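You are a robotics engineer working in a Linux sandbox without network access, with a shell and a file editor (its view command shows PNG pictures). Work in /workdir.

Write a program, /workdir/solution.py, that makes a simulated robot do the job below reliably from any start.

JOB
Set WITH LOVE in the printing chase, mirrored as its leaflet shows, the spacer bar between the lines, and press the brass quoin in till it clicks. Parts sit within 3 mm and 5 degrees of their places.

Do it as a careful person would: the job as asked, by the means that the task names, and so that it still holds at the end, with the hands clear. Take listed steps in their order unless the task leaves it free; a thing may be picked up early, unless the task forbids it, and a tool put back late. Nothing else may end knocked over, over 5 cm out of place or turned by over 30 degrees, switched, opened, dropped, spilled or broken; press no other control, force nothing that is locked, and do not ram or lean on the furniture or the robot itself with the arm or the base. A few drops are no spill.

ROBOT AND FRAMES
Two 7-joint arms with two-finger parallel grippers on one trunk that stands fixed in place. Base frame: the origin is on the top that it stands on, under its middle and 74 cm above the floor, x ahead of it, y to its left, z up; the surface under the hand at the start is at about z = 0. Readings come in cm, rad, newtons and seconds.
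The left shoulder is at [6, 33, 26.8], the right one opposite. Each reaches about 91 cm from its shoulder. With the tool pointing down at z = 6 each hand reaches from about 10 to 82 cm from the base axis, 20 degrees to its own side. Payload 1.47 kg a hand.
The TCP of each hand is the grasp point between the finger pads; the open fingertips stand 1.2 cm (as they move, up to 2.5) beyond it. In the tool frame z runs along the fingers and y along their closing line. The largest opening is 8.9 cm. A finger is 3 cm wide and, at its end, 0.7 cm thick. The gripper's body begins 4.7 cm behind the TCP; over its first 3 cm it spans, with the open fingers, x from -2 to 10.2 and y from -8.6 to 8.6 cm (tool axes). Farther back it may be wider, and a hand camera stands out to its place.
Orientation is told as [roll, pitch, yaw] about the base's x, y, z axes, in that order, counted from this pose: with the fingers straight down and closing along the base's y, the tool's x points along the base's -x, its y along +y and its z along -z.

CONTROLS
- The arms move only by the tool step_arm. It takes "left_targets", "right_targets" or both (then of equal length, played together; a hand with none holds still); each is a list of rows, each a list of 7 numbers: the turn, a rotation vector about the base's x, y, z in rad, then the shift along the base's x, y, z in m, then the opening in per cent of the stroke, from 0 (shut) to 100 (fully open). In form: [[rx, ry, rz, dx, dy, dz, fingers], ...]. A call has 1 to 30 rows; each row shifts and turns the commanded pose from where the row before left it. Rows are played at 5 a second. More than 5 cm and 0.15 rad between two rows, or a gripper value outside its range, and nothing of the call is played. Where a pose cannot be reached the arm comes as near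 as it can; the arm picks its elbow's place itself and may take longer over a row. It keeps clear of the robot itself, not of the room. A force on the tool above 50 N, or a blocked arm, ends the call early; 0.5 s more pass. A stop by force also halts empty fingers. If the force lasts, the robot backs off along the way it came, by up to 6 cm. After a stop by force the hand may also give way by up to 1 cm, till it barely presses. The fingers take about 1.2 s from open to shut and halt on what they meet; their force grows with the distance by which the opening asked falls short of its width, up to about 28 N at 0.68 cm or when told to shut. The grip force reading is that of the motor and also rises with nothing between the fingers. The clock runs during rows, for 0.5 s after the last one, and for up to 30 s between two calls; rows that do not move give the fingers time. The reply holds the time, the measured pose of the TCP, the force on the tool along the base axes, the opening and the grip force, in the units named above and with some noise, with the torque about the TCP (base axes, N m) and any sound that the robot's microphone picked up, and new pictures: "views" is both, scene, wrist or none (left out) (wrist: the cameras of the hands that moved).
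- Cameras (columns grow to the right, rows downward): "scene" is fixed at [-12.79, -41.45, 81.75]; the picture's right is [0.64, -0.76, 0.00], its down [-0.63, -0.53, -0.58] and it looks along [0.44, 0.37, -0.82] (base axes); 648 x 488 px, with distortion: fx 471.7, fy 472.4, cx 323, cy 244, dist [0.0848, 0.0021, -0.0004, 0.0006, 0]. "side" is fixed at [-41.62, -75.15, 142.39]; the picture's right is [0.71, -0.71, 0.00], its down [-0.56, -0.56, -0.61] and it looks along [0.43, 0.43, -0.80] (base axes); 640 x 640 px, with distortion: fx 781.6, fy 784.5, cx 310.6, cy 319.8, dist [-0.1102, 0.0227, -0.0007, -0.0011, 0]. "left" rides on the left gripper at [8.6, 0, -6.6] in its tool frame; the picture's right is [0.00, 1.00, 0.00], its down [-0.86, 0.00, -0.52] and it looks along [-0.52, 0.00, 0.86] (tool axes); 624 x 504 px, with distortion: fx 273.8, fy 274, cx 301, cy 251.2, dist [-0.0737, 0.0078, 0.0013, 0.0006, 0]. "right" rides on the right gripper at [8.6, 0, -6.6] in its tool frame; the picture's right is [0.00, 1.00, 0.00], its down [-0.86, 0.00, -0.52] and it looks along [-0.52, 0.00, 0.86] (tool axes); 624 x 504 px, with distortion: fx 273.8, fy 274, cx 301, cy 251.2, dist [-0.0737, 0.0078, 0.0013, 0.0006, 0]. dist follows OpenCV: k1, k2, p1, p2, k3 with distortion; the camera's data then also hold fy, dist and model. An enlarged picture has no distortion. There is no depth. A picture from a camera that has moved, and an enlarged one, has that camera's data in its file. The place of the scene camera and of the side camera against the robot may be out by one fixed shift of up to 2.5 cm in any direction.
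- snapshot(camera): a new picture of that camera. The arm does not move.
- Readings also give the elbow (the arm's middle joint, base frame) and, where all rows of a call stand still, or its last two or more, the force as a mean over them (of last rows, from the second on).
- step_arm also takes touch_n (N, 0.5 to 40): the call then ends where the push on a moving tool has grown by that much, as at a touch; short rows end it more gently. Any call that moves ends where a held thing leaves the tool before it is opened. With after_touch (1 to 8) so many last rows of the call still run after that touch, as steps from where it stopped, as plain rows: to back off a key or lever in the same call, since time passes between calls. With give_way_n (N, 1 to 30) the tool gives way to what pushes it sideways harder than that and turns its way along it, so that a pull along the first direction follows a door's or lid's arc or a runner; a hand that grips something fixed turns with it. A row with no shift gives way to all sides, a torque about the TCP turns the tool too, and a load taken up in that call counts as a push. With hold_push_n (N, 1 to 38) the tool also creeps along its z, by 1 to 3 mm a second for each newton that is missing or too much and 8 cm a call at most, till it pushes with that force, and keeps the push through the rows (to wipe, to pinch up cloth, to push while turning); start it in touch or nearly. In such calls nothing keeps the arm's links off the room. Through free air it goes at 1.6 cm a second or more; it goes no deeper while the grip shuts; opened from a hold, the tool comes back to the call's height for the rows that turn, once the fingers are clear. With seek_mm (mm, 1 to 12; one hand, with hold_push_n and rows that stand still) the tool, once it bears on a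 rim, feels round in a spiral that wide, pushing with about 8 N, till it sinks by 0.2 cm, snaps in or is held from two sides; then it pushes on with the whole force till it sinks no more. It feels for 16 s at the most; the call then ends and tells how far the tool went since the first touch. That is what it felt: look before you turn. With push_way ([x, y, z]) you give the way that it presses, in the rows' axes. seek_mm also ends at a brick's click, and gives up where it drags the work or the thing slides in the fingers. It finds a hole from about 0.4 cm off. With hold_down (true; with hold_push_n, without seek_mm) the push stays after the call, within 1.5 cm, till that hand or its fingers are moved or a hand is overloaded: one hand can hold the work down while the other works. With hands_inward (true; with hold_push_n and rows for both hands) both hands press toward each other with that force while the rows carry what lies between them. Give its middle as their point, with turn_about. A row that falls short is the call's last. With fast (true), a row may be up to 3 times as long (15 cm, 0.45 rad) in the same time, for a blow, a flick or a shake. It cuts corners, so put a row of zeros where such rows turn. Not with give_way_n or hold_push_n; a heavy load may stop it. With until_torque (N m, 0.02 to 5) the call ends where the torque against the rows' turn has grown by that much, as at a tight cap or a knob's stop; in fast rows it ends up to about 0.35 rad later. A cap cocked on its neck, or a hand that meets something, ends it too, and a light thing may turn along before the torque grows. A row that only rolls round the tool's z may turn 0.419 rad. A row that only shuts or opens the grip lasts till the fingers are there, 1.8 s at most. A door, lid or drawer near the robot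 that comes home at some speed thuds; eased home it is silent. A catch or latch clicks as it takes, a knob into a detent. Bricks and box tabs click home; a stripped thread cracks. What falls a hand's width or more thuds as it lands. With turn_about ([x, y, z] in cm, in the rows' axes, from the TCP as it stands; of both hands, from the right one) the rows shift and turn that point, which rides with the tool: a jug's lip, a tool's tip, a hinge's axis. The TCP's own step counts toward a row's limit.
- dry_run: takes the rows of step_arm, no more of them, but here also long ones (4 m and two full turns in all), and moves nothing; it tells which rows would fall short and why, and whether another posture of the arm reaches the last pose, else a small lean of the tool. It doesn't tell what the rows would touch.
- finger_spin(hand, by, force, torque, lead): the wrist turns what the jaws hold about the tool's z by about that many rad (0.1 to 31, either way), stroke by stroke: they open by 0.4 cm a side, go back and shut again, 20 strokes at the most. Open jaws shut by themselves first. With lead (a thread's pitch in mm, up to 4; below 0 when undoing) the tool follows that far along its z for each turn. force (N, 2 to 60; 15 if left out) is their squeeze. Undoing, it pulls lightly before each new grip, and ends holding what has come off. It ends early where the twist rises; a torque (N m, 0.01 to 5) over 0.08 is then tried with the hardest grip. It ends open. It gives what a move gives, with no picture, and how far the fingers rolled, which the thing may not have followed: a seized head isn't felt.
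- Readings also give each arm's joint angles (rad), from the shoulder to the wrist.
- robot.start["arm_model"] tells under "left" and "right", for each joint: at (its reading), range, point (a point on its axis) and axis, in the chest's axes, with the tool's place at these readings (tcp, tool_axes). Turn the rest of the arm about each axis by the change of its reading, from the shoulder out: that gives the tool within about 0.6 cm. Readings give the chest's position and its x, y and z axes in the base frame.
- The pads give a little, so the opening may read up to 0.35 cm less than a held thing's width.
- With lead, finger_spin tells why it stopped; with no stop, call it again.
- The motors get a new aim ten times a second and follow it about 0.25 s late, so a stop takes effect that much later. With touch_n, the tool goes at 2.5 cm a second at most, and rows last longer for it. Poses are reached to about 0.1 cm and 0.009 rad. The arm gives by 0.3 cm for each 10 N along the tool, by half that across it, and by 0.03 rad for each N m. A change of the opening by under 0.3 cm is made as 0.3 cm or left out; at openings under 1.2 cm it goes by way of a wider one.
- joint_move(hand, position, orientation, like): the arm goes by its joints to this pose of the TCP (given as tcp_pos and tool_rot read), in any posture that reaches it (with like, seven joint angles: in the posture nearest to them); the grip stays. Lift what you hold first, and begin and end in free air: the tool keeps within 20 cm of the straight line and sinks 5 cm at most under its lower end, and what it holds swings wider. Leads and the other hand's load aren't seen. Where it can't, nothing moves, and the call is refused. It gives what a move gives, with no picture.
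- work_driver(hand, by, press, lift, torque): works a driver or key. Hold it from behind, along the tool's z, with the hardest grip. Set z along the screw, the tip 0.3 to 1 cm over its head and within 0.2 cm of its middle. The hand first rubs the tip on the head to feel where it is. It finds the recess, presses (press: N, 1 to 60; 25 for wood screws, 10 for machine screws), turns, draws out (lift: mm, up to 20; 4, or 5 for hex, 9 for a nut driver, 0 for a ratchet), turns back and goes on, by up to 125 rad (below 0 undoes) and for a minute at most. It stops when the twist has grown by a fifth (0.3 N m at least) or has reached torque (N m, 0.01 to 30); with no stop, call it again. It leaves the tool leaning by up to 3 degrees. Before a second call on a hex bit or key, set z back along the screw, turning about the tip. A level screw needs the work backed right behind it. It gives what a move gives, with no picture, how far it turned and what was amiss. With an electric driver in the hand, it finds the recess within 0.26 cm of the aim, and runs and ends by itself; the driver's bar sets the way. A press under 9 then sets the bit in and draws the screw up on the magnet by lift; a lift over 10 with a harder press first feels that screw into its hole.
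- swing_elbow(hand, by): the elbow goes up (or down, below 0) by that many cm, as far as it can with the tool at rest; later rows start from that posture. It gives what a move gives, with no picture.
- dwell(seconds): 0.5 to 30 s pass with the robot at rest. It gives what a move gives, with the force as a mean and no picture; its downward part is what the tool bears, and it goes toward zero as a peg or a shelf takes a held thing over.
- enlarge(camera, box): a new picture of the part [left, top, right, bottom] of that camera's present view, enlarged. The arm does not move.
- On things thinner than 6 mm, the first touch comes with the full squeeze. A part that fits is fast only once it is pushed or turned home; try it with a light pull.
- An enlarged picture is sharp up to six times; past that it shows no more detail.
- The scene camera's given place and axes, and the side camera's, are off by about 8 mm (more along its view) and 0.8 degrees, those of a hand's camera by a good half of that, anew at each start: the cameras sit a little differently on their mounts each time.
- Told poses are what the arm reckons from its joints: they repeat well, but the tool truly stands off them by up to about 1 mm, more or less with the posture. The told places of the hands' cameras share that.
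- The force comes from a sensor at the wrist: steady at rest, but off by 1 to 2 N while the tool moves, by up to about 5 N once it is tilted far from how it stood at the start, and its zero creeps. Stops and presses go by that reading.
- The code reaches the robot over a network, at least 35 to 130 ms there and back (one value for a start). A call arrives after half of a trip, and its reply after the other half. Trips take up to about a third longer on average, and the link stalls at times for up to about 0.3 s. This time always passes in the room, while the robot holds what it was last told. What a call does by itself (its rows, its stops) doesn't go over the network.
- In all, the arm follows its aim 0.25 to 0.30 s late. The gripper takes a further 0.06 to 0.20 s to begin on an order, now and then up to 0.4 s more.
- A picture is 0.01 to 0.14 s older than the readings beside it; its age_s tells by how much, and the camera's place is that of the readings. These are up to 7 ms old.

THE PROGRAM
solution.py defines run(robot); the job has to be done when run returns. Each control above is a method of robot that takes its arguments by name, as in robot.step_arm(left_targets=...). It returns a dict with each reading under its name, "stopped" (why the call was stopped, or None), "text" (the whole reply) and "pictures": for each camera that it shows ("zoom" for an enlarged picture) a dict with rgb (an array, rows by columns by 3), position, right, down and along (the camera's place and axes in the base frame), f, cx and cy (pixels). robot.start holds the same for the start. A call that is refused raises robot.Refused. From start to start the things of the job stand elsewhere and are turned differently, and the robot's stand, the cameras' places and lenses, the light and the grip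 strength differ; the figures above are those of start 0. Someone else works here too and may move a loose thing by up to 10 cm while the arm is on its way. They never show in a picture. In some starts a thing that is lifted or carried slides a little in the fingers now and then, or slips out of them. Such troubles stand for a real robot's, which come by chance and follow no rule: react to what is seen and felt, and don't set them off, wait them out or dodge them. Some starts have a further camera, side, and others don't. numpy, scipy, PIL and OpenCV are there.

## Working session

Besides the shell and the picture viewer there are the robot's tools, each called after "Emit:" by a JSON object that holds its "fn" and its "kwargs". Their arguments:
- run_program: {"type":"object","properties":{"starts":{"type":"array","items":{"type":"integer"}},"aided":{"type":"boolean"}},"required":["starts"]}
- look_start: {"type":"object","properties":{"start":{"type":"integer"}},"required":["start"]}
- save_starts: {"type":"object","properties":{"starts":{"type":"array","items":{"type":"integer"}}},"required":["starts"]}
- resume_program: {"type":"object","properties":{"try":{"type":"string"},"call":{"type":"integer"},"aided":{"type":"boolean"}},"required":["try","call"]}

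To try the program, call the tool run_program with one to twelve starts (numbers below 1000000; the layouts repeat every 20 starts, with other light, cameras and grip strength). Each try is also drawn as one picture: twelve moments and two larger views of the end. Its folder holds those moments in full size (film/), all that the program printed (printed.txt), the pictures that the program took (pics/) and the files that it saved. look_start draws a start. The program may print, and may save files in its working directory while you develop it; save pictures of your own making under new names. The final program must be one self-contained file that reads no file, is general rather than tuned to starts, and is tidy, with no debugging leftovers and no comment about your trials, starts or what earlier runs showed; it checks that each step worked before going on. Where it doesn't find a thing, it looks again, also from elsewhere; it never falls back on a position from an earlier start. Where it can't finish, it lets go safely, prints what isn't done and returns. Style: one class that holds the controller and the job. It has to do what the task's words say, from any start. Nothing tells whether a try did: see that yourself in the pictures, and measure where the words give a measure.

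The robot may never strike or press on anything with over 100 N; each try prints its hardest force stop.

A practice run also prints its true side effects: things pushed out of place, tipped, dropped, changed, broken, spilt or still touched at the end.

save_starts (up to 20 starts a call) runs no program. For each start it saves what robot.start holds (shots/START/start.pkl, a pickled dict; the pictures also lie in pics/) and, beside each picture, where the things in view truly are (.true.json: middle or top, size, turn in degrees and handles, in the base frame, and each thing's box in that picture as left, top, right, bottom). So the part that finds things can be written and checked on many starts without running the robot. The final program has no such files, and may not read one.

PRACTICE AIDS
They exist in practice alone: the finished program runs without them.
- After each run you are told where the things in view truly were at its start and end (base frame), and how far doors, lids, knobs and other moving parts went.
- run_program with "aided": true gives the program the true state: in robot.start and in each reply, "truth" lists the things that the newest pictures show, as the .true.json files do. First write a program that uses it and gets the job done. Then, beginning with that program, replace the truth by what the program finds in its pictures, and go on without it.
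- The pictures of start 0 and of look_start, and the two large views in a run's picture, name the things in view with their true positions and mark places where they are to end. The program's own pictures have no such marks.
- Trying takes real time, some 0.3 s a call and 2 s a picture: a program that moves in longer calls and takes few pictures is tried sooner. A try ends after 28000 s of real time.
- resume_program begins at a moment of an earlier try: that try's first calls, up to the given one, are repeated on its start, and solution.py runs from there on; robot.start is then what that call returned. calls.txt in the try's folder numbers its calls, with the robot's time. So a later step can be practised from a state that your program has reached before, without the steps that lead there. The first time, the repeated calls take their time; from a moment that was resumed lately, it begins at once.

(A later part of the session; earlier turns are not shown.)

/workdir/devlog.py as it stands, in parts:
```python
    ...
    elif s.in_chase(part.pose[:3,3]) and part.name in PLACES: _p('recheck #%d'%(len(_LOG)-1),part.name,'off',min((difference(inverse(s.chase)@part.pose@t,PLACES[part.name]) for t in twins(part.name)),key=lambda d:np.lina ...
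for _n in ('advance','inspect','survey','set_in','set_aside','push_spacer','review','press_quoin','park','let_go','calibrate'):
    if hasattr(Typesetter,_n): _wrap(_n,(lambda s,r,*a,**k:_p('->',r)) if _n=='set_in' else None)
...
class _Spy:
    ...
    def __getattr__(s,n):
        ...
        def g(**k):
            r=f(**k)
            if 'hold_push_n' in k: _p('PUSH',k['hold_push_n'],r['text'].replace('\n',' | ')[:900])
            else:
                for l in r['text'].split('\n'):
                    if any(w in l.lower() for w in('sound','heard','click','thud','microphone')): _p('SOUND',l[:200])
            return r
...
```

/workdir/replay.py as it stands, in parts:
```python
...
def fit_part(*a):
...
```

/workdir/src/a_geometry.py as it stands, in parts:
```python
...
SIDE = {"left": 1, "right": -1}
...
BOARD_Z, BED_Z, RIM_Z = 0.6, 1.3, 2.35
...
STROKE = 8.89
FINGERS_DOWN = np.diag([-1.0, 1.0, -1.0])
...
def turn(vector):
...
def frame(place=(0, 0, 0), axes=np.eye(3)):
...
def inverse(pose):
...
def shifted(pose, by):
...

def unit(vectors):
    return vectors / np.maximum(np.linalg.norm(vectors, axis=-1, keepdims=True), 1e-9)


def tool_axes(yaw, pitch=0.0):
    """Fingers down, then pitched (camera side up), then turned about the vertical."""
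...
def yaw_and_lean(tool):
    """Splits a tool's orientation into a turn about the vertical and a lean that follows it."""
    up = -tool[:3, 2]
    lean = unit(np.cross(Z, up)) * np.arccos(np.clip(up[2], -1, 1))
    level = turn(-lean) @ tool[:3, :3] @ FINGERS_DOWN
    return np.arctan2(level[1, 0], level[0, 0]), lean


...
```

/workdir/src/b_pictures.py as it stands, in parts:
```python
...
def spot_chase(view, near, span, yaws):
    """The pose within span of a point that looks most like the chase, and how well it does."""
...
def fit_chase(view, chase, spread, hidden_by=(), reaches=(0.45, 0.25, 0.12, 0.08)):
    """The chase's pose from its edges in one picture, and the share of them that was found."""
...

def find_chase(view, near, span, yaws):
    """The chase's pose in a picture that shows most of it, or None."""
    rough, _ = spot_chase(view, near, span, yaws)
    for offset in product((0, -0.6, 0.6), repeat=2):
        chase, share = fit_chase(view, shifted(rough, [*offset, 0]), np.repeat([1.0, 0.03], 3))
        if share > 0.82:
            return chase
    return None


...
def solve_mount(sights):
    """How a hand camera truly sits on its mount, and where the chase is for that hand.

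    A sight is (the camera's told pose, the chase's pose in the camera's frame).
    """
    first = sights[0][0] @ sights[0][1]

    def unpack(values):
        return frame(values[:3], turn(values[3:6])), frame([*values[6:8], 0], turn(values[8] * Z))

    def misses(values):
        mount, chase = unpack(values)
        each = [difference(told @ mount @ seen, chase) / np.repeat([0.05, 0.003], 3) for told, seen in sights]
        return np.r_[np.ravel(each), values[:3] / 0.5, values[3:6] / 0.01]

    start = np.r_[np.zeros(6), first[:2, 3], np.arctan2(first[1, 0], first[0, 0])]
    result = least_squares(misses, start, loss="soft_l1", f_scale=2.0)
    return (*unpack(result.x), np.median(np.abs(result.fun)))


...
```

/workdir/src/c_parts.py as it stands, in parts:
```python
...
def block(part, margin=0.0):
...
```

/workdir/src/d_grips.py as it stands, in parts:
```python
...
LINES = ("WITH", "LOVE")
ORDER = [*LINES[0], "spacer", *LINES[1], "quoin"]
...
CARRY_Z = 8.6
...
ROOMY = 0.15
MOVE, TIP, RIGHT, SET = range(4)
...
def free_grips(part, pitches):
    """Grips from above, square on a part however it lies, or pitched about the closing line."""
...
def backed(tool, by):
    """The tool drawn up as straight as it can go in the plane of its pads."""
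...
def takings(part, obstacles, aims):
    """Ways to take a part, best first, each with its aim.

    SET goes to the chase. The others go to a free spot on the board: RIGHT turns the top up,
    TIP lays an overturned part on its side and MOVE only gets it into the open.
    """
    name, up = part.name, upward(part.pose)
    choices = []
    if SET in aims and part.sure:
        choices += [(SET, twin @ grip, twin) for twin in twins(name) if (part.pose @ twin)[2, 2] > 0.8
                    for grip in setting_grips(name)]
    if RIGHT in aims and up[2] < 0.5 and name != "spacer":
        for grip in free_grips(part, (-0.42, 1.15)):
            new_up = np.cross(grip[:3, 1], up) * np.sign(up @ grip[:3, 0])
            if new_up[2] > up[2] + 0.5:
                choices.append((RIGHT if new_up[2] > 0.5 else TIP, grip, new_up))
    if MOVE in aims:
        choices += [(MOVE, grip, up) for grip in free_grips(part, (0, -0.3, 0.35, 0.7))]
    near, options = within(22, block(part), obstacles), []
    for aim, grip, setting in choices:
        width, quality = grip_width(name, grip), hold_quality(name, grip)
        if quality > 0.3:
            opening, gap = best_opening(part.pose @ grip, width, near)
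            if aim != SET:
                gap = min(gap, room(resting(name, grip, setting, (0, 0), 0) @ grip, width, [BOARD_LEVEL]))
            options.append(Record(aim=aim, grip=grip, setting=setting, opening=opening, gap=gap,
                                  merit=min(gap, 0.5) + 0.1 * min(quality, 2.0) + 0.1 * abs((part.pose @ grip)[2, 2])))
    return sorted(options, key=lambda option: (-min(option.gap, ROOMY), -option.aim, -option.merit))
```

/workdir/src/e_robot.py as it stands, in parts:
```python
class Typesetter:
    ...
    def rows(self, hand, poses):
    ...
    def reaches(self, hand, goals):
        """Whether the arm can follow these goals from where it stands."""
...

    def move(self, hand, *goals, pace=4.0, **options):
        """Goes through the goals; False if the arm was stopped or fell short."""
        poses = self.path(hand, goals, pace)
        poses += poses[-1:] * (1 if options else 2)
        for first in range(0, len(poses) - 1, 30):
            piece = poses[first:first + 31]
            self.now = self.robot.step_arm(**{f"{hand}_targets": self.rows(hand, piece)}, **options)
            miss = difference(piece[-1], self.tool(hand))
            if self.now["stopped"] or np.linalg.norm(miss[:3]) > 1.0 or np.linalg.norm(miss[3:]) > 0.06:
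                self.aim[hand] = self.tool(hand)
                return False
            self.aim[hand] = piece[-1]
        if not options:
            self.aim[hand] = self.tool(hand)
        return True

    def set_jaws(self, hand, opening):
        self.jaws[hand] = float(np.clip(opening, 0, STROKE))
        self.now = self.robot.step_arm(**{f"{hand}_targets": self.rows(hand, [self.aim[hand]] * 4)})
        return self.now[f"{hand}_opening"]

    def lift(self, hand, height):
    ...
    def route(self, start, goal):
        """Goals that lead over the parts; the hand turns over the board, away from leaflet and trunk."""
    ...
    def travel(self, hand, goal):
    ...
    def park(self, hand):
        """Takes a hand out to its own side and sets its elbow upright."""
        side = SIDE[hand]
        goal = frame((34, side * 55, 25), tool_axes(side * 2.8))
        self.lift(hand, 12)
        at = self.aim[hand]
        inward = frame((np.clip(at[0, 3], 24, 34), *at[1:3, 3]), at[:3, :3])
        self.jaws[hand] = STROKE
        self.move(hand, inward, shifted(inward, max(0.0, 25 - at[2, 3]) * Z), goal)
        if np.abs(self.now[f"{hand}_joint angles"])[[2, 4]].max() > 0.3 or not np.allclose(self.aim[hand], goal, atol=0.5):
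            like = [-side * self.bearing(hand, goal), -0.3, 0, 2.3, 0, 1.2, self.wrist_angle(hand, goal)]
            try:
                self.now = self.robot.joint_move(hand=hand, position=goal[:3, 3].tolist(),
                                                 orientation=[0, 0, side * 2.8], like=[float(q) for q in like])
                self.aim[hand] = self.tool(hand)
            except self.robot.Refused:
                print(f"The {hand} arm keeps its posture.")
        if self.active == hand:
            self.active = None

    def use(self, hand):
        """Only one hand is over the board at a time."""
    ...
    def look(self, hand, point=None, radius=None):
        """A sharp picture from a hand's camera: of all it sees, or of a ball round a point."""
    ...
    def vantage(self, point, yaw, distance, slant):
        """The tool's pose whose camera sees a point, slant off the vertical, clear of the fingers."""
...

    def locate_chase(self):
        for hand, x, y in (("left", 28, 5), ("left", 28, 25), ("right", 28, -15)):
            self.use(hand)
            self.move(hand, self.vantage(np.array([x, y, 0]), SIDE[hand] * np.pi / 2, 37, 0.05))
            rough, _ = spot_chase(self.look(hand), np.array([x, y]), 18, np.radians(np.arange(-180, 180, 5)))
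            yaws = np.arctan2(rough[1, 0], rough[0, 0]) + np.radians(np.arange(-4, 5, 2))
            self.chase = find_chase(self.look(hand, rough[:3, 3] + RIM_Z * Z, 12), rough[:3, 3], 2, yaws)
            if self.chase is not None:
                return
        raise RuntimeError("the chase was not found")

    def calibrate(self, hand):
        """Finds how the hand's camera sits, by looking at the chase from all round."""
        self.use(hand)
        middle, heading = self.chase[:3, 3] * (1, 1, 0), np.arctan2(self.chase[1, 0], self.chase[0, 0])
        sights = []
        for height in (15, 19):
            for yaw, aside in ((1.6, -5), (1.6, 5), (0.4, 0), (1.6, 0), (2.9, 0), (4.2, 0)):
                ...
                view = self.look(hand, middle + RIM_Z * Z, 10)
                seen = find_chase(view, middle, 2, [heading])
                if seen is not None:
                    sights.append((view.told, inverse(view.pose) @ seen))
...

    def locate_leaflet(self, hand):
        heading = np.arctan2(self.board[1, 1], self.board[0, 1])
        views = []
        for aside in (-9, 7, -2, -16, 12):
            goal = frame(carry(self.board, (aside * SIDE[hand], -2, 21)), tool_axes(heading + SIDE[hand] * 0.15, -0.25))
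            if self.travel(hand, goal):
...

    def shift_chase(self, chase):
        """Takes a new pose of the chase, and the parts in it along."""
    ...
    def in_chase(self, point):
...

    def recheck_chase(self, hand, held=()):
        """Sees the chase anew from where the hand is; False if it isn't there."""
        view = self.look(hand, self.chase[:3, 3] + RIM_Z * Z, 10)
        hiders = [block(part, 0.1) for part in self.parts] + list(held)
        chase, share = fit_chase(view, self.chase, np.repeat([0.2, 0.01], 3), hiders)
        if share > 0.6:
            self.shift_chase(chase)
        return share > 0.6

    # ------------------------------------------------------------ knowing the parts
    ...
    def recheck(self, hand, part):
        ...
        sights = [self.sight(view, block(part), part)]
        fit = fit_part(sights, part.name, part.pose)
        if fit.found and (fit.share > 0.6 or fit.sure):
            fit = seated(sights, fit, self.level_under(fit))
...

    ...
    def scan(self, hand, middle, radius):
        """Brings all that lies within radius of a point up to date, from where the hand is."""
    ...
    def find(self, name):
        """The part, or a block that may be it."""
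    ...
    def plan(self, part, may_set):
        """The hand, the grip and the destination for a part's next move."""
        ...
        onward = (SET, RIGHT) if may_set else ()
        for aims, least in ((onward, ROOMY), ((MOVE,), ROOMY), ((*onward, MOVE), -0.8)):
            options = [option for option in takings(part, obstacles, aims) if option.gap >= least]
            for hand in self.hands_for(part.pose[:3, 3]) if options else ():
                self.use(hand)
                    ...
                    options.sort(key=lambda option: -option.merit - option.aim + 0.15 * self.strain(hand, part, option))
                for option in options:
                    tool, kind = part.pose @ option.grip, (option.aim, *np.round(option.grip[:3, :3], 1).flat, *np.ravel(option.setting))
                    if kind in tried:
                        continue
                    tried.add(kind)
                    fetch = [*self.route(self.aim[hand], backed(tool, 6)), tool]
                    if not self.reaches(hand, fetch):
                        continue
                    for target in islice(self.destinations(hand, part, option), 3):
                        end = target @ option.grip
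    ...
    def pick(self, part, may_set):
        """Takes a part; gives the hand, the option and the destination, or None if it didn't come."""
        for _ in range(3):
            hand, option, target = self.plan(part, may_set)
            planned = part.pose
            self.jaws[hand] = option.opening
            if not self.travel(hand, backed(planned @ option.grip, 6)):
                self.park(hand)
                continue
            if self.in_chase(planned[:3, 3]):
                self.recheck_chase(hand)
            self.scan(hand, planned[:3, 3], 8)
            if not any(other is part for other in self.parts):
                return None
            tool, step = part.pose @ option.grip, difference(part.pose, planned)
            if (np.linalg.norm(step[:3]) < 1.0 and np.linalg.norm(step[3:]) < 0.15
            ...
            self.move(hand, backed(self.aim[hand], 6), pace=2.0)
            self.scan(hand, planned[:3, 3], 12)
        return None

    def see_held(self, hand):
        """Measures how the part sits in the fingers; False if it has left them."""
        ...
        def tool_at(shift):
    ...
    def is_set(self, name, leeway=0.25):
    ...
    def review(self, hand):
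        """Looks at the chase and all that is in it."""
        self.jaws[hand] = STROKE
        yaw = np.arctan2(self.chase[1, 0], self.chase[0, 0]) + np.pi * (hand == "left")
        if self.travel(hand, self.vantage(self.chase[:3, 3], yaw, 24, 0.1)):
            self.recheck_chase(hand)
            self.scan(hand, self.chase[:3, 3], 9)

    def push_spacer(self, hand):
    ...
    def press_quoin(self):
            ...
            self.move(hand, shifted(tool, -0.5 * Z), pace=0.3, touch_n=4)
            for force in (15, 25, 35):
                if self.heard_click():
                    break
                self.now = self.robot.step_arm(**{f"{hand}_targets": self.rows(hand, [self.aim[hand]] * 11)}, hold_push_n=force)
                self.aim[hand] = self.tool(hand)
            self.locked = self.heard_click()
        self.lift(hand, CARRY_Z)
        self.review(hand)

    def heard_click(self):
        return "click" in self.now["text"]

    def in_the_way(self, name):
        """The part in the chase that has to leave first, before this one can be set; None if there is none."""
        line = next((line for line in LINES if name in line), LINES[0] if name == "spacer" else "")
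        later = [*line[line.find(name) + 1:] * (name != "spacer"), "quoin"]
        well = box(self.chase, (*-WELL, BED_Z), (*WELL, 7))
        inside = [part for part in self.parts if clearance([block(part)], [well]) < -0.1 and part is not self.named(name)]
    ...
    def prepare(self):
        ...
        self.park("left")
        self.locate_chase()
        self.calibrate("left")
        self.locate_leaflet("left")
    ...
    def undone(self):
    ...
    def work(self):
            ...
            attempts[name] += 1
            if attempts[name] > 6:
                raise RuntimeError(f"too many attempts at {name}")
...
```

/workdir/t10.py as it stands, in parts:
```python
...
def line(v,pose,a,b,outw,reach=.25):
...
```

View /workdir/v/s.png

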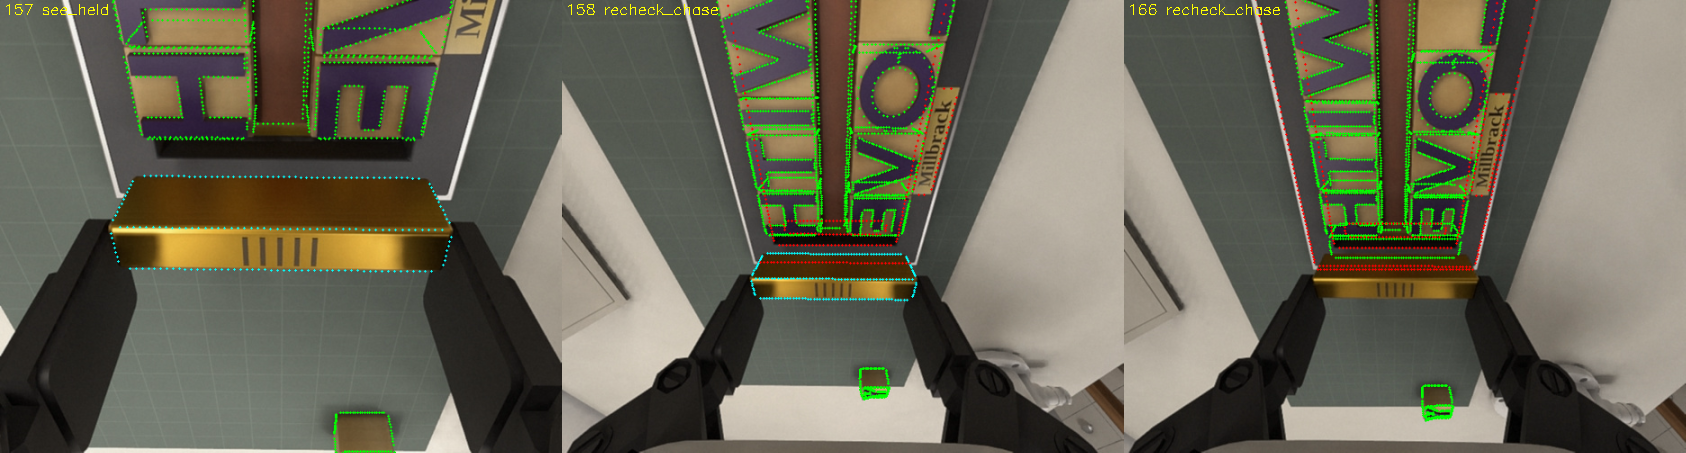

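```bash
cd /workdir; python - <<'EOF'
import re
p='src/e_robot.py'; s=open(p).read()
def rep(a,b,cnt=1):
    global s
    assert s.count(a)==cnt,(a,s.count(a))
    s=s.replace(a,b)
# one place that plays rows and listens
rep('''    def move(self, hand, *goals, pace=4.0, **options):
''','''    def play(self, hand, poses, **options):
        """Moves through the poses and listens for the quoin going home or coming out."""
        self.now = self.robot.step_arm(**{f"{hand}_targets": self.rows(hand, poses)}, **options)
        heard = self.now["text"].partition("heard:")[2]
        self.locked = (self.locked or "snap" in heard or "click" in heard) and "pop" not in heard

    def move(self, hand, *goals, pace=4.0, **options):
''')
rep('''            self.now = self.robot.step_arm(**{f"{hand}_targets": self.rows(hand, piece)}, **options)
''','''            self.play(hand, piece, **options)
''')
rep('''        self.now = self.robot.step_arm(**{f"{hand}_targets": self.rows(hand, [self.aim[hand]] * 4)})
''','''        self.play(hand, [self.aim[hand]] * 4)
''')
rep('''        self.lift(hand, 12)
        at = self.aim[hand]
        inward = frame((np.clip(at[0, 3], 24, 34), *at[1:3, 3]), at[:3, :3])
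        self.jaws[hand] = STROKE
        self.move(hand, inward, shifted(inward, max(0.0, 25 - at[2, 3]) * Z), goal)
''','''        if not np.allclose(self.aim[hand], goal, atol=0.2):
            self.lift(hand, 12)
            at = self.aim[hand]
            inward = frame((np.clip(at[0, 3], 24, 34), *at[1:3, 3]), at[:3, :3])
            self.jaws[hand] = STROKE
            self.move(hand, inward, shifted(inward, max(0.0, 25 - at[2, 3]) * Z), goal)
''')
rep('''    def locate_chase(self):
        for hand, x, y in (("left", 28, 5), ("left", 28, 25), ("right", 28, -15)):
            self.use(hand)
            self.move(hand, self.vantage(np.array([x, y, 0]), SIDE[hand] * np.pi / 2, 37, 0.05))
            rough, _ = spot_chase(self.look(hand), np.array([x, y]), 18, np.radians(np.arange(-180, 180, 5)))
            yaws = np.arctan2(rough[1, 0], rough[0, 0]) + np.radians(np.arange(-4, 5, 2))
            self.chase = find_chase(self.look(hand, rough[:3, 3] + RIM_Z * Z, 12), rough[:3, 3], 2, yaws)
            if self.chase is not None:
                return
        raise RuntimeError("the chase was not found")
''','''    def locate_chase(self, hand):
        """Searches the table for the chase, from high up."""
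        contents = [(inverse(self.chase) @ part.pose, block(part, 0.1)[1]) for part in self.parts if self.in_chase(part.pose[:3, 3])]
        for x, y in ((28, 5), (28, 18), (28, -10), (20, 5)):
            self.lift(hand, CARRY_Z)
            self.move(hand, self.vantage(np.array([x, y, 0]), SIDE[hand] * np.pi / 2, 37, 0.05))
            rough, _ = spot_chase(self.look(hand), np.array([x, y]), 18, np.radians(np.arange(-180, 180, 5)))
            yaws = heading(rough) + np.radians(np.arange(-4, 5, 2))
            chase = find_chase(self.look(hand, rough[:3, 3] + RIM_Z * Z, 12), rough[:3, 3], 2, yaws, contents)
            if chase is not None:
                return self.shift_chase(chase)
        raise RuntimeError("the chase was not found")
''')
rep('''        middle, heading = self.chase[:3, 3] * (1, 1, 0), np.arctan2(self.chase[1, 0], self.chase[0, 0])
        sights = []
''','''        middle, sights = self.chase[:3, 3] * (1, 1, 0), []
''')
rep("seen = find_chase(view, middle, 2, [heading])","seen = find_chase(view, middle, 2, [heading(self.chase)])")
rep('''        heading = np.arctan2(self.board[1, 1], self.board[0, 1])
        views = []
''','''        views, yaw = [], heading(self.board) + np.pi / 2 + SIDE[hand] * 0.15
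''')
rep("tool_axes(heading + SIDE[hand] * 0.15, -0.25))","tool_axes(yaw, -0.25))")
rep('''    def recheck_chase(self, hand, held=()):
        """Sees the chase anew from where the hand is; False if it isn't there."""
        view = self.look(hand, self.chase[:3, 3] + RIM_Z * Z, 10)
        hiders = [block(part, 0.1) for part in self.parts] + list(held)
        chase, share = fit_chase(view, self.chase, np.repeat([0.2, 0.01], 3), hiders)
        if share > 0.6:
            self.shift_chase(chase)
        return share > 0.6
''','''    def recheck_chase(self, hand):
        """Sees the chase anew from where the hand is; False if too little of it shows at its place."""
        view = self.look(hand, self.chase[:3, 3] + RIM_Z * Z, 10)
        hiders = [block(part, 0.1) for part in self.parts]
        if self.held:
            hiders.append((view.tool @ inverse(self.held.grip), SHAPES[self.held.name].half + 0.1))
        chase, share = fit_chase(view, self.chase, np.repeat([0.2, 0.01], 3), hiders)
        if share > 0.6:
            self.shift_chase(chase)
        return share > 0.6

    def overlook(self, hand):
        """Sees the whole chase from above, and searches for it if it has been moved."""
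        for _ in range(3):
            self.travel(hand, self.vantage(self.chase[:3, 3], heading(self.chase) + np.pi * (hand == "left"), 24, 0.1))
            if self.recheck_chase(hand):
                return
            self.locate_chase(hand)
        raise RuntimeError("the chase can't be made out")
''')
rep('''        fit = fit_part(sights, part.name, part.pose)
        if fit.found and (fit.share''','''        in_slot = part.name == "spacer" and self.is_set("spacer", 1.0)  # the lines' top edges would pass for its own
        fit = fit_part(sights, part.name, part.pose, SEATED if in_slot else LOOSE)
        if fit.found and (fit.share''')
rep('''        for aims, least in ((onward, ROOMY), ((MOVE,), ROOMY), ((*onward, MOVE), -0.8)):
            options = [option for option in takings(part, obstacles, aims) if option.gap >= least]
''','''        for aims, least, spare in ((onward, ROOMY, 1.5), ((MOVE,), ROOMY, 1.5), ((*onward, MOVE), -0.8, 0.0)):
            options = [option for option in takings(part, obstacles, aims) if option.gap >= least]
''')
rep('''                for option in options:
                    tool, kind = part.pose @ option.grip, (option.aim, *np.round(option.grip[:3, :3], 1).flat, *np.ravel(option.setting))
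                    if kind in tried:
                        continue
                    tried.add(kind)
                    fetch = [*self.route(self.aim[hand], backed(tool, 6)), tool]
                    if not self.reaches(hand, fetch):
                        continue
''','''                for option in sorted(options, key=lambda option: self.fumbles[hand, part.name, option.kind]):
                    if option.kind in tried or spare and self.fumbles[hand, part.name, option.kind] > 1:
                        continue
                    tried.add(option.kind)
                    tool = part.pose @ option.grip
                    folded = shifted(tool, spare * (unit((self.shoulder[hand] - tool[:3, 3]) * (1, 1, 0)) - 0.3 * Z))
                    fetch = [*self.route(self.aim[hand], backed(tool, 6)), folded, tool]
                    if not self.reaches(hand, fetch):
                        continue
''')
rep('''        for _ in range(3):
            hand, option, target = self.plan(part, may_set)
''','''        undone = self.undone()
        for _ in range(3):
            hand, option, target = self.plan(part, may_set)
''')
rep('''                self.park(hand)
                continue
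''','''                self.fumbles[hand, part.name, option.kind] += 1
                self.park(hand)
                continue
''')
rep('''            if not any(other is part for other in self.parts):
                return None
''','''            if not any(other is part for other in self.parts) or self.undone() != undone:
                return None
''')
rep('''            self.scan(hand, planned[:3, 3], 12)
        return None
''','''            self.scan(hand, planned[:3, 3], 12)
        self.fumbles[hand, part.name, option.kind] += 1
        return None
''')
rep('''        for _ in range(3):
            arrived = self.travel(hand, tool_at(start))
            if not self.see_held(hand):
                return True
            if not arrived:
                continue
            if not held.seen or not self.recheck_chase(hand, [(self.tool(hand) @ inverse(held.grip), SHAPES[held.name].half + 0.1)]):
                break
''','''        overlooked = False
        for _ in range(4):
            arrived = self.travel(hand, tool_at(start))
            if not self.see_held(hand):
                return True
            if not arrived:
                continue
            if not held.seen:
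                break
            if not self.recheck_chase(hand) and not overlooked:
                self.overlook(hand)
                overlooked = True
                continue
''')
rep('''        yaw = np.arctan2(self.chase[1, 0], self.chase[0, 0]) + np.pi * (hand == "left")
        if self.travel(hand, self.vantage(self.chase[:3, 3], yaw, 24, 0.1)):
            self.recheck_chase(hand)
            self.scan(hand, self.chase[:3, 3], 9)
''','''        self.overlook(hand)
        self.scan(hand, self.chase[:3, 3], 9)
''')
rep('''            for force in (15, 25, 35):
                if self.heard_click():
                    break
                self.now = self.robot.step_arm(**{f"{hand}_targets": self.rows(hand, [self.aim[hand]] * 11)}, hold_push_n=force)
                self.aim[hand] = self.tool(hand)
            self.locked = self.heard_click()
        self.lift(hand, CARRY_Z)
        self.review(hand)

    def heard_click(self):
        return "click" in self.now["text"]
''','''            for force in (15, 25, 35):
                if not self.locked:
                    self.play(hand, [self.aim[hand]] * 11, hold_push_n=force)
                    self.aim[hand] = self.tool(hand)
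        self.lift(hand, CARRY_Z)
        self.review(hand)
        if self.undone():
            self.review("right")
''')
rep('''        line = next((line for line in LINES if name in line), LINES[0] if name == "spacer" else "")
        later = [*line[line.find(name) + 1:] * (name != "spacer"), "quoin"]
''','''        later = ORDER[ORDER.index(name) + 1:]
        if name in LINES[0]:
            later = [other for other in later if other in LINES[0] or other == "quoin"]
''')
rep('''        self.locate_chase()
''','''        self.use("left")
        self.locate_chase("left")
''')
rep("attempts[name] > 6","attempts[name] > 9")
open(p,'w').write(s)

p='src/a_geometry.py'; s=open(p).read()
rep('''def unit(vectors):''','''def heading(pose):
    return np.arctan2(pose[1, 0], pose[0, 0])


def unit(vectors):''')
rep('''    level = turn(-lean) @ tool[:3, :3] @ FINGERS_DOWN
    return np.arctan2(level[1, 0], level[0, 0]), lean
''','''    return heading(turn(-lean) @ tool[:3, :3] @ FINGERS_DOWN), lean
''')
open(p,'w').write(s)

p='src/b_pictures.py'; s=open(p).read()
rep('''def find_chase(view, near, span, yaws):
    """The chase's pose in a picture that shows most of it, or None."""
    rough, _ = spot_chase(view, near, span, yaws)
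    for offset in product((0, -0.6, 0.6), repeat=2):
        chase, share = fit_chase(view, shifted(rough, [*offset, 0]), np.repeat([1.0, 0.03], 3))
''','''def find_chase(view, near, span, yaws, contents=()):
    """The chase's pose in a picture that shows most of it, or None. contents are boxes in its frame."""
    rough, _ = spot_chase(view, near, span, yaws)
    for offset in product((0, -0.6, 0.6), repeat=2):
        start = shifted(rough, [*offset, 0])
        chase, share = fit_chase(view, start, np.repeat([1.0, 0.03], 3), [(start @ pose, half) for pose, half in contents])
''')
rep("np.r_[np.zeros(6), first[:2, 3], np.arctan2(first[1, 0], first[0, 0])]","np.r_[np.zeros(6), first[:2, 3], heading(first)]")
open(p,'w').write(s)

p='src/d_grips.py'; s=open(p).read()
rep("free_grips(part, (0, -0.3, 0.35, 0.7))","free_grips(part, (0, -0.3, 0.35, -0.5, 0.7))")
rep('''            options.append(Record(aim=aim, grip=grip, setting=setting, opening=opening, gap=gap,
                                  merit=min(gap, 0.5) + 0.1 * min(quality, 2.0) + 0.1 * abs((part.pose @ grip)[2, 2])))
''','''            merit = min(gap, 0.5) + 0.1 * min(quality, 2.0) + 0.1 * abs((part.pose @ grip)[2, 2])
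            kind = (aim, *np.round(grip[:3, :3], 1).flat, *np.ravel(setting))
            options.append(Record(aim=aim, grip=grip, setting=setting, opening=opening, gap=gap, merit=merit, kind=kind))
''')
open(p,'w').write(s)

p='devlog.py'; s=open(p).read()
rep("r['text'].replace('\\n',' | ')[:900]","r['left_tcp_pos'],r['left_ft_force'],r['text'].partition('heard:')[2]")
rep("'review',","'review','overlook','locate_chase',")
open(p,'w').write(s)
EOF
./build.sh devlog.py; python -c "import solution"; python replay.py 011_start142 177,188; python replay.py 011_start4 126;  python replay.py 011_start7 183,194
```

```text
177 spacer [ 0.04  -0.003  0.002  0.156 -0.124 -0.605] ok sc18.5 m73 sh1.00 | ok sc18.5 m74 sh1.00
188 spacer [-0.072 -0.041  0.728 -3.207 -2.985 -0.289] ok sc10.0 m125 sh0.84
126 spacer [-0.008  0.115  0.005  0.064 -0.367  1.14 ] ok sc14.6 m73 sh0.91 | ok sc14.8 m75 sh0.91
183 spacer [ 0.036 -0.003  0.002  0.12  -0.117  0.122] ok sc18.5 m101 sh1.00 | ok sc18.5 m100 sh1.00
194 spacer [-0.163  0.035  0.721  2.09   0.836 -0.273] ok sc10.2 m110 sh0.86
```

Emit:
{"fn": "run_program", "kwargs": {"starts": [404,416,400,405,412,414]}}

```text
start 404: the program ran to its end; ended at 1133 s after 824 calls; force stops 0; side effects: none; picture: runs/013_start404/film.png
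truly, at the start (base frame, cm): wooden w letter middle [33.8, 28.2, 1.8], turned -57.0 degrees; wooden i letter middle [47.9, 3.8, 1.2], turned 136.0 degrees; wooden t letter middle [45.2, -21.7, 1.5], turned 137.0 degrees; wooden h letter middle [38.7, 40.9, 1.2], turned 63.0 degrees; wooden l letter middle [13.8, -24.5, 1.2], turned 107.0 degrees; wooden o letter middle [18.8, 21.8, 1.5], turned -171.0 degrees; wooden v letter middle [22.8, -9.9, 1.8], turned 1.0 degrees; wooden e letter middle [45.8, 11.2, 1.5], turned -59.0 degrees; brown spacer bar middle [40.0, -19.0, 1.3], turned -90.0 degrees; brass spring quoin middle [41.7, 24.0, 1.3], turned -167.0 degrees; greeting leaflet middle [61.5, -0.2, 13.3], turned -90.0 degrees; type project board middle [32.0, 3.0, 0.3], turned -90.0 degrees; iron printing chase middle [30.0, 3.0, 1.5], turned -90.0 degrees; wooden y letter middle [25.0, 32.1, 1.8], turned -89.0 degrees; wooden u letter middle [25.0, -19.3, 1.8], turned -88.0 degrees
truly, at the end (base frame, cm): wooden w letter middle [32.5, -1.2, 2.5], turned -90.0 degrees; wooden i letter middle [32.5, 1.5, 2.5], turned 90.0 degrees; wooden t letter middle [32.5, 3.6, 2.5], turned -90.0 degrees; wooden h letter middle [32.5, 6.3, 2.5], turned -90.0 degrees; wooden l letter middle [27.6, -2.0, 2.5], turned -90.0 degrees; wooden o letter middle [27.6, 0.6, 2.5], turned 90.0 degrees; wooden v letter middle [27.6, 3.6, 2.5], turned -90.0 degrees; wooden e letter middle [27.7, 6.5, 2.5], turned -90.0 degrees; brown spacer bar middle [30.1, 2.2, 2.0], turned -90.0 degrees; brass spring quoin middle [37.1, 23.3, 1.3], turned 1.0 degrees; tea towel middle [39.5, -68.6, 1.6], its own corners [[37.0, -61.3, 0.1], [26.7, -70.9, 0.1], [51.2, -73.9, 0.4], [44.3, -57.1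, 0.2]], 28% lying open; wooden y letter middle [25.0, 32.1, 1.8], turned -89.0 degrees; sealed card blank case middle [59.0, 76.0, 4.7], turned -93.0 degrees; wooden u letter middle [25.0, -19.3, 1.8], turned -88.0 degrees

start 416: the program ran to its end; ended at 775 s after 594 calls; force stops 0; side effects: none; picture: runs/013_start416/film.png
truly, at the start (base frame, cm): wooden w letter middle [31.0, 39.3, 1.8], turned -75.0 degrees; wooden i letter middle [31.0, -11.0, 1.8], turned -161.0 degrees; wooden t letter middle [24.0, -20.2, 1.8], turned 79.0 degrees; wooden h letter middle [19.0, 29.0, 1.8], turned 90.0 degrees; wooden l letter middle [3.9, -21.8, 1.2], turned -67.0 degrees; wooden o letter middle [13.8, 11.9, 1.5], turned -83.0 degrees; wooden v letter middle [25.0, -15.4, 1.8], turned -176.0 degrees; wooden e letter middle [35.4, 4.1, 1.8], turned -113.0 degrees; brown spacer bar middle [35.0, -14.0, 1.3], turned -90.0 degrees; brass spring quoin middle [35.0, 30.0, 1.6], turned 0.0 degrees; greeting leaflet middle [53.0, 14.6, 13.3], turned -87.0 degrees; type project board middle [27.0, 8.0, 0.3], turned -90.0 degrees; iron printing chase middle [25.0, 8.0, 1.5], turned -90.0 degrees; wooden u letter middle [20.0, -14.3, 1.8], turned -88.0 degrees
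truly, at the end (base frame, cm): wooden w letter middle [27.5, 3.8, 2.5], turned -90.0 degrees; wooden i letter middle [27.5, 6.5, 2.5], turned 90.0 degrees; wooden t letter middle [27.5, 8.5, 2.5], turned -90.0 degrees; wooden h letter middle [27.5, 11.2, 2.5], turned -90.0 degrees; wooden l letter middle [22.6, 2.9, 2.5], turned -90.0 degrees; wooden o letter middle [22.6, 5.6, 2.5], turned -90.0 degrees; wooden v letter middle [22.6, 8.6, 2.5], turned -90.0 degrees; wooden e letter middle [22.7, 11.4, 2.5], turned -90.0 degrees; brown spacer bar middle [25.1, 7.2, 2.0], turned -90.0 degrees; brass spring quoin middle [25.0, 13.4, 2.3], turned -90.0 degrees; tea towel middle [34.5, -63.6, 1.6], its own corners [[32.0, -56.3, 0.1], [21.7, -65.9, 0.1], [46.2, -68.9, 0.4], [39.3, -52.0, 0.2]], 28% lying open; wooden y letter middle [20.0, 37.1, 1.8], turned -89.0 degrees; sealed card blank case middle [54.0, 81.0, 4.7], turned -93.0 degrees

start 400: the program ran to its end; ended at 706 s after 579 calls; force stops 0; side effects: none; picture: runs/013_start400/film.png
truly, at the start (base frame, cm): wooden w letter middle [32.3, 29.5, 1.8], turned -99.0 degrees; wooden i letter middle [35.4, -4.1, 1.8], turned 27.0 degrees; wooden t letter middle [14.6, -10.9, 1.7], turned 157.0 degrees; wooden h letter middle [38.9, 24.5, 1.8], turned -11.0 degrees; wooden l letter middle [14.6, -24.0, 1.7], turned 129.0 degrees; wooden o letter middle [14.4, -0.5, 1.7], turned 130.0 degrees; wooden v letter middle [38.7, -25.4, 1.8], turned -89.0 degrees; wooden e letter middle [41.2, 12.7, 1.2], turned -95.0 degrees; brown spacer bar middle [35.0, -24.0, 1.3], turned -90.0 degrees; brass spring quoin middle [35.0, 20.0, 1.6], turned 0.0 degrees; greeting leaflet middle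 [55.7, 1.3, 13.3], turned -87.0 degrees; wooden u letter middle [20.0, -24.3, 1.8], turned -88.0 degrees; iron printing chase middle [25.0, -2.0, 1.5], turned -90.0 degrees; type project board middle [27.0, -2.0, 0.3], turned -90.0 degrees; wooden y letter middle [20.0, 27.1, 1.8], turned -89.0 degrees
truly, at the end (base frame, cm): wooden w letter middle [27.5, -6.2, 2.5], turned -90.0 degrees; wooden i letter middle [27.5, -3.5, 2.5], turned 90.0 degrees; wooden t letter middle [27.5, -1.5, 2.5], turned -90.0 degrees; wooden h letter middle [27.5, 1.2, 2.5], turned -90.0 degrees; wooden l letter middle [22.7, -7.0, 2.5], turned -90.0 degrees; wooden o letter middle [22.6, -4.4, 2.5], turned 90.0 degrees; wooden v letter middle [22.6, -1.4, 2.5], turned -90.0 degrees; wooden e letter middle [22.6, 1.4, 2.5], turned -90.0 degrees; brown spacer bar middle [25.1, -2.8, 2.0], turned -90.0 degrees; brass spring quoin middle [25.0, 3.4, 2.3], turned -90.0 degrees; tea towel middle [34.5, -73.6, 1.6], its own corners [[32.0, -66.3, 0.1], [21.7, -75.9, 0.1], [46.2, -78.9, 0.4], [39.3, -62.0, 0.2]], 28% lying open; sealed card blank case middle [54.0, 71.0, 4.7], turned -93.0 degrees; wooden y letter middle [20.0, 27.1, 1.8], turned -89.0 degrees; wooden u letter middle [20.0, -24.3, 1.8], turned -88.0 degrees

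start 405: the program ran to its end; ended at 675 s after 566 calls; force stops 0; side effects: none; picture: runs/013_start405/film.png
truly, at the start (base frame, cm): wooden w letter middle [38.3, 39.4, 1.2], turned 173.0 degrees; wooden i letter middle [32.5, -15.9, 1.8], turned -92.0 degrees; wooden t letter middle [31.9, -9.4, 1.8], turned -54.0 degrees; wooden h letter middle [25.0, 25.3, 1.8], turned -87.0 degrees; wooden l letter middle [4.3, -17.6, 1.2], turned -26.0 degrees; wooden o letter middle [16.5, 20.8, 1.2], turned -73.0 degrees; wooden v letter middle [29.7, -27.2, 1.8], turned 172.0 degrees; wooden e letter middle [40.9, 14.2, 1.8], turned -20.0 degrees; brown spacer bar middle [40.0, -19.0, 1.3], turned -90.0 degrees; brass spring quoin middle [40.0, 25.0, 1.6], turned 0.0 degrees; greeting leaflet middle [59.6, 6.8, 13.3], turned -84.0 degrees; iron printing chase middle [30.0, 3.0, 1.5], turned -90.0 degrees; type project board middle [32.0, 3.0, 0.3], turned -90.0 degrees; wooden u letter middle [25.0, -19.3, 1.8], turned -88.0 degrees; wooden y letter middle [25.0, 32.1, 1.8], turned -89.0 degrees
truly, at the end (base frame, cm): wooden w letter middle [32.5, -1.2, 2.5], turned -90.0 degrees; wooden i letter middle [32.5, 1.5, 2.5], turned -90.0 degrees; wooden t letter middle [32.5, 3.5, 2.5], turned -90.0 degrees; wooden h letter middle [32.5, 6.2, 2.5], turned -90.0 degrees; wooden l letter middle [27.6, -2.0, 2.5], turned -90.0 degrees; wooden o letter middle [27.6, 0.6, 2.5], turned -90.0 degrees; wooden v letter middle [27.6, 3.6, 2.5], turned -90.0 degrees; wooden e letter middle [27.6, 6.4, 2.5], turned -90.0 degrees; brown spacer bar middle [30.0, 2.2, 2.0], turned -90.0 degrees; brass spring quoin middle [30.0, 8.4, 2.3],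 turned -90.0 degrees; tea towel middle [39.5, -68.6, 1.6], its own corners [[37.0, -61.3, 0.1], [26.7, -70.9, 0.1], [51.2, -73.9, 0.4], [44.3, -57.0, 0.2]], 28% lying open; wooden y letter middle [25.0, 32.1, 1.8], turned -89.0 degrees; sealed card blank case middle [59.0, 76.0, 4.7], turned -93.0 degrees; wooden u letter middle [25.0, -19.3, 1.8], turned -88.0 degrees

start 412: the program ran to its end; ended at 724 s after 542 calls; force stops 0; side effects: none; picture: runs/013_start412/film.png
truly, at the start (base frame, cm): wooden w letter middle [37.2, 33.7, 1.8], turned 137.0 degrees; wooden i letter middle [33.1, -12.3, 1.8], turned 1.0 degrees; wooden t letter middle [19.6, -7.5, 1.7], turned -110.0 degrees; wooden h letter middle [22.3, 26.2, 1.8], turned 7.0 degrees; wooden l letter middle [7.3, -19.2, 1.2], turned 96.0 degrees; wooden o letter middle [16.8, 17.7, 1.2], turned -69.0 degrees; wooden v letter middle [36.9, -33.5, 1.2], turned 77.0 degrees; wooden e letter middle [44.9, -8.5, 1.6], turned 166.0 degrees; brown spacer bar middle [40.0, -19.0, 1.3], turned -90.0 degrees; brass spring quoin middle [40.0, 25.0, 1.6], turned 0.0 degrees; greeting leaflet middle [58.1, 6.0, 13.3], turned -89.0 degrees; iron printing chase middle [30.0, 3.0, 1.5], turned -90.0 degrees; type project board middle [32.0, 3.0, 0.3], turned -90.0 degrees; wooden u letter middle [25.0, -19.3, 1.8], turned -88.0 degrees; wooden y letter middle [25.0, 32.1, 1.8], turned -89.0 degrees; tea towel middle [39.5, -68.6, 1.6], its own corners [[37.0, -61.3, 0.1], [26.7, -70.9, 0.1], [51.2, -73.9, 0.4], [44.3, -57.1, 0.2]], 28% lying open
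truly, at the end (base frame, cm): wooden w letter middle [32.5, -1.2, 2.5], turned -90.0 degrees; wooden i letter middle [32.5, 1.5, 2.5], turned 90.0 degrees; wooden t letter middle [32.5, 3.5, 2.5], turned -90.0 degrees; wooden h letter middle [32.5, 6.2, 2.5], turned 90.0 degrees; wooden l letter middle [27.6, -2.1, 2.5], turned -90.0 degrees; wooden o letter middle [27.7, 0.6, 2.5], turned -90.0 degrees; wooden v letter middle [27.7, 3.6, 2.5], turned -90.0 degrees; wooden e letter middle [27.7, 6.3, 2.5], turned -90.0 degrees; brown spacer bar middle [30.1, 2.2, 2.0], turned -90.0 degrees; brass spring quoin middle [30.1, 8.4, 2.3], turned -91.0 degrees; tea towel middle [39.5, -68.6, 1.6], its own corners [[37.0, -61.3, 0.1], [26.7, -70.9, 0.1], [51.2, -73.9, 0.4], [44.3, -57.1, 0.2]], 28% lying open; wooden y letter middle [25.0, 32.1, 1.8], turned -89.0 degrees; sealed card blank case middle [59.0, 76.0, 4.7], turned -93.0 degrees; wooden u letter middle [25.0, -19.3, 1.8], turned -88.0 degrees

start 414: the program ran to its end; ended at 659 s after 531 calls; force stops 0; side effects: none; picture: runs/013_start414/film.png
truly, at the start (base frame, cm): wooden w letter middle [19.2, 23.0, 1.6], turned -69.0 degrees; wooden i letter middle [40.0, -6.6, 1.8], turned -180.0 degrees; wooden t letter middle [41.1, -34.9, 1.2], turned 140.0 degrees; wooden h letter middle [30.1, 20.1, 1.8], turned -161.0 degrees; wooden l letter middle [21.0, -30.9, 1.6], turned -20.0 degrees; wooden o letter middle [14.4, -0.8, 1.2], turned -82.0 degrees; wooden v letter middle [40.8, -28.9, 1.8], turned -144.0 degrees; wooden e letter middle [36.3, 16.2, 1.8], turned -80.0 degrees; brown spacer bar middle [41.5, -20.1, 1.3], turned 16.0 degrees; brass spring quoin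 middle [40.0, 25.0, 1.6], turned 0.0 degrees; greeting leaflet middle [59.3, 4.6, 13.3], turned -93.0 degrees; iron printing chase middle [30.0, 3.0, 1.5], turned -90.0 degrees; type project board middle [32.0, 3.0, 0.3], turned -90.0 degrees; tea towel middle [39.5, -68.6, 1.6], its own corners [[37.0, -61.3, 0.1], [26.7, -70.9, 0.1], [51.2, -73.9, 0.4], [44.3, -57.0, 0.2]], 28% lying open; wooden u letter middle [25.0, -19.3, 1.8], turned -88.0 degrees
truly, at the end (base frame, cm): wooden w letter middle [32.5, -1.2, 2.5], turned -90.0 degrees; wooden i letter middle [32.5, 1.5, 2.5], turned -90.0 degrees; wooden t letter middle [32.5, 3.5, 2.5], turned -90.0 degrees; wooden h letter middle [32.5, 6.2, 2.5], turned 90.0 degrees; wooden l letter middle [27.6, -2.0, 2.5], turned -90.0 degrees; wooden o letter middle [27.6, 0.6, 2.5], turned -90.0 degrees; wooden v letter middle [27.6, 3.6, 2.5], turned -90.0 degrees; wooden e letter middle [27.6, 6.4, 2.5], turned -90.0 degrees; brown spacer bar middle [30.1, 2.2, 2.0], turned 90.0 degrees; brass spring quoin middle [30.0, 8.4, 2.3], turned -90.0 degrees; tea towel middle [39.5, -68.6, 1.6], its own corners [[37.0, -61.3, 0.1], [26.7, -70.9, 0.1], [51.2, -73.9, 0.4], [44.3, -57.0, 0.2]], 28% lying open; wooden y letter middle [25.0, 32.1, 1.8], turned -89.0 degrees; wooden u letter middle [25.0, -19.3, 1.8], turned -88.0 degrees
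```

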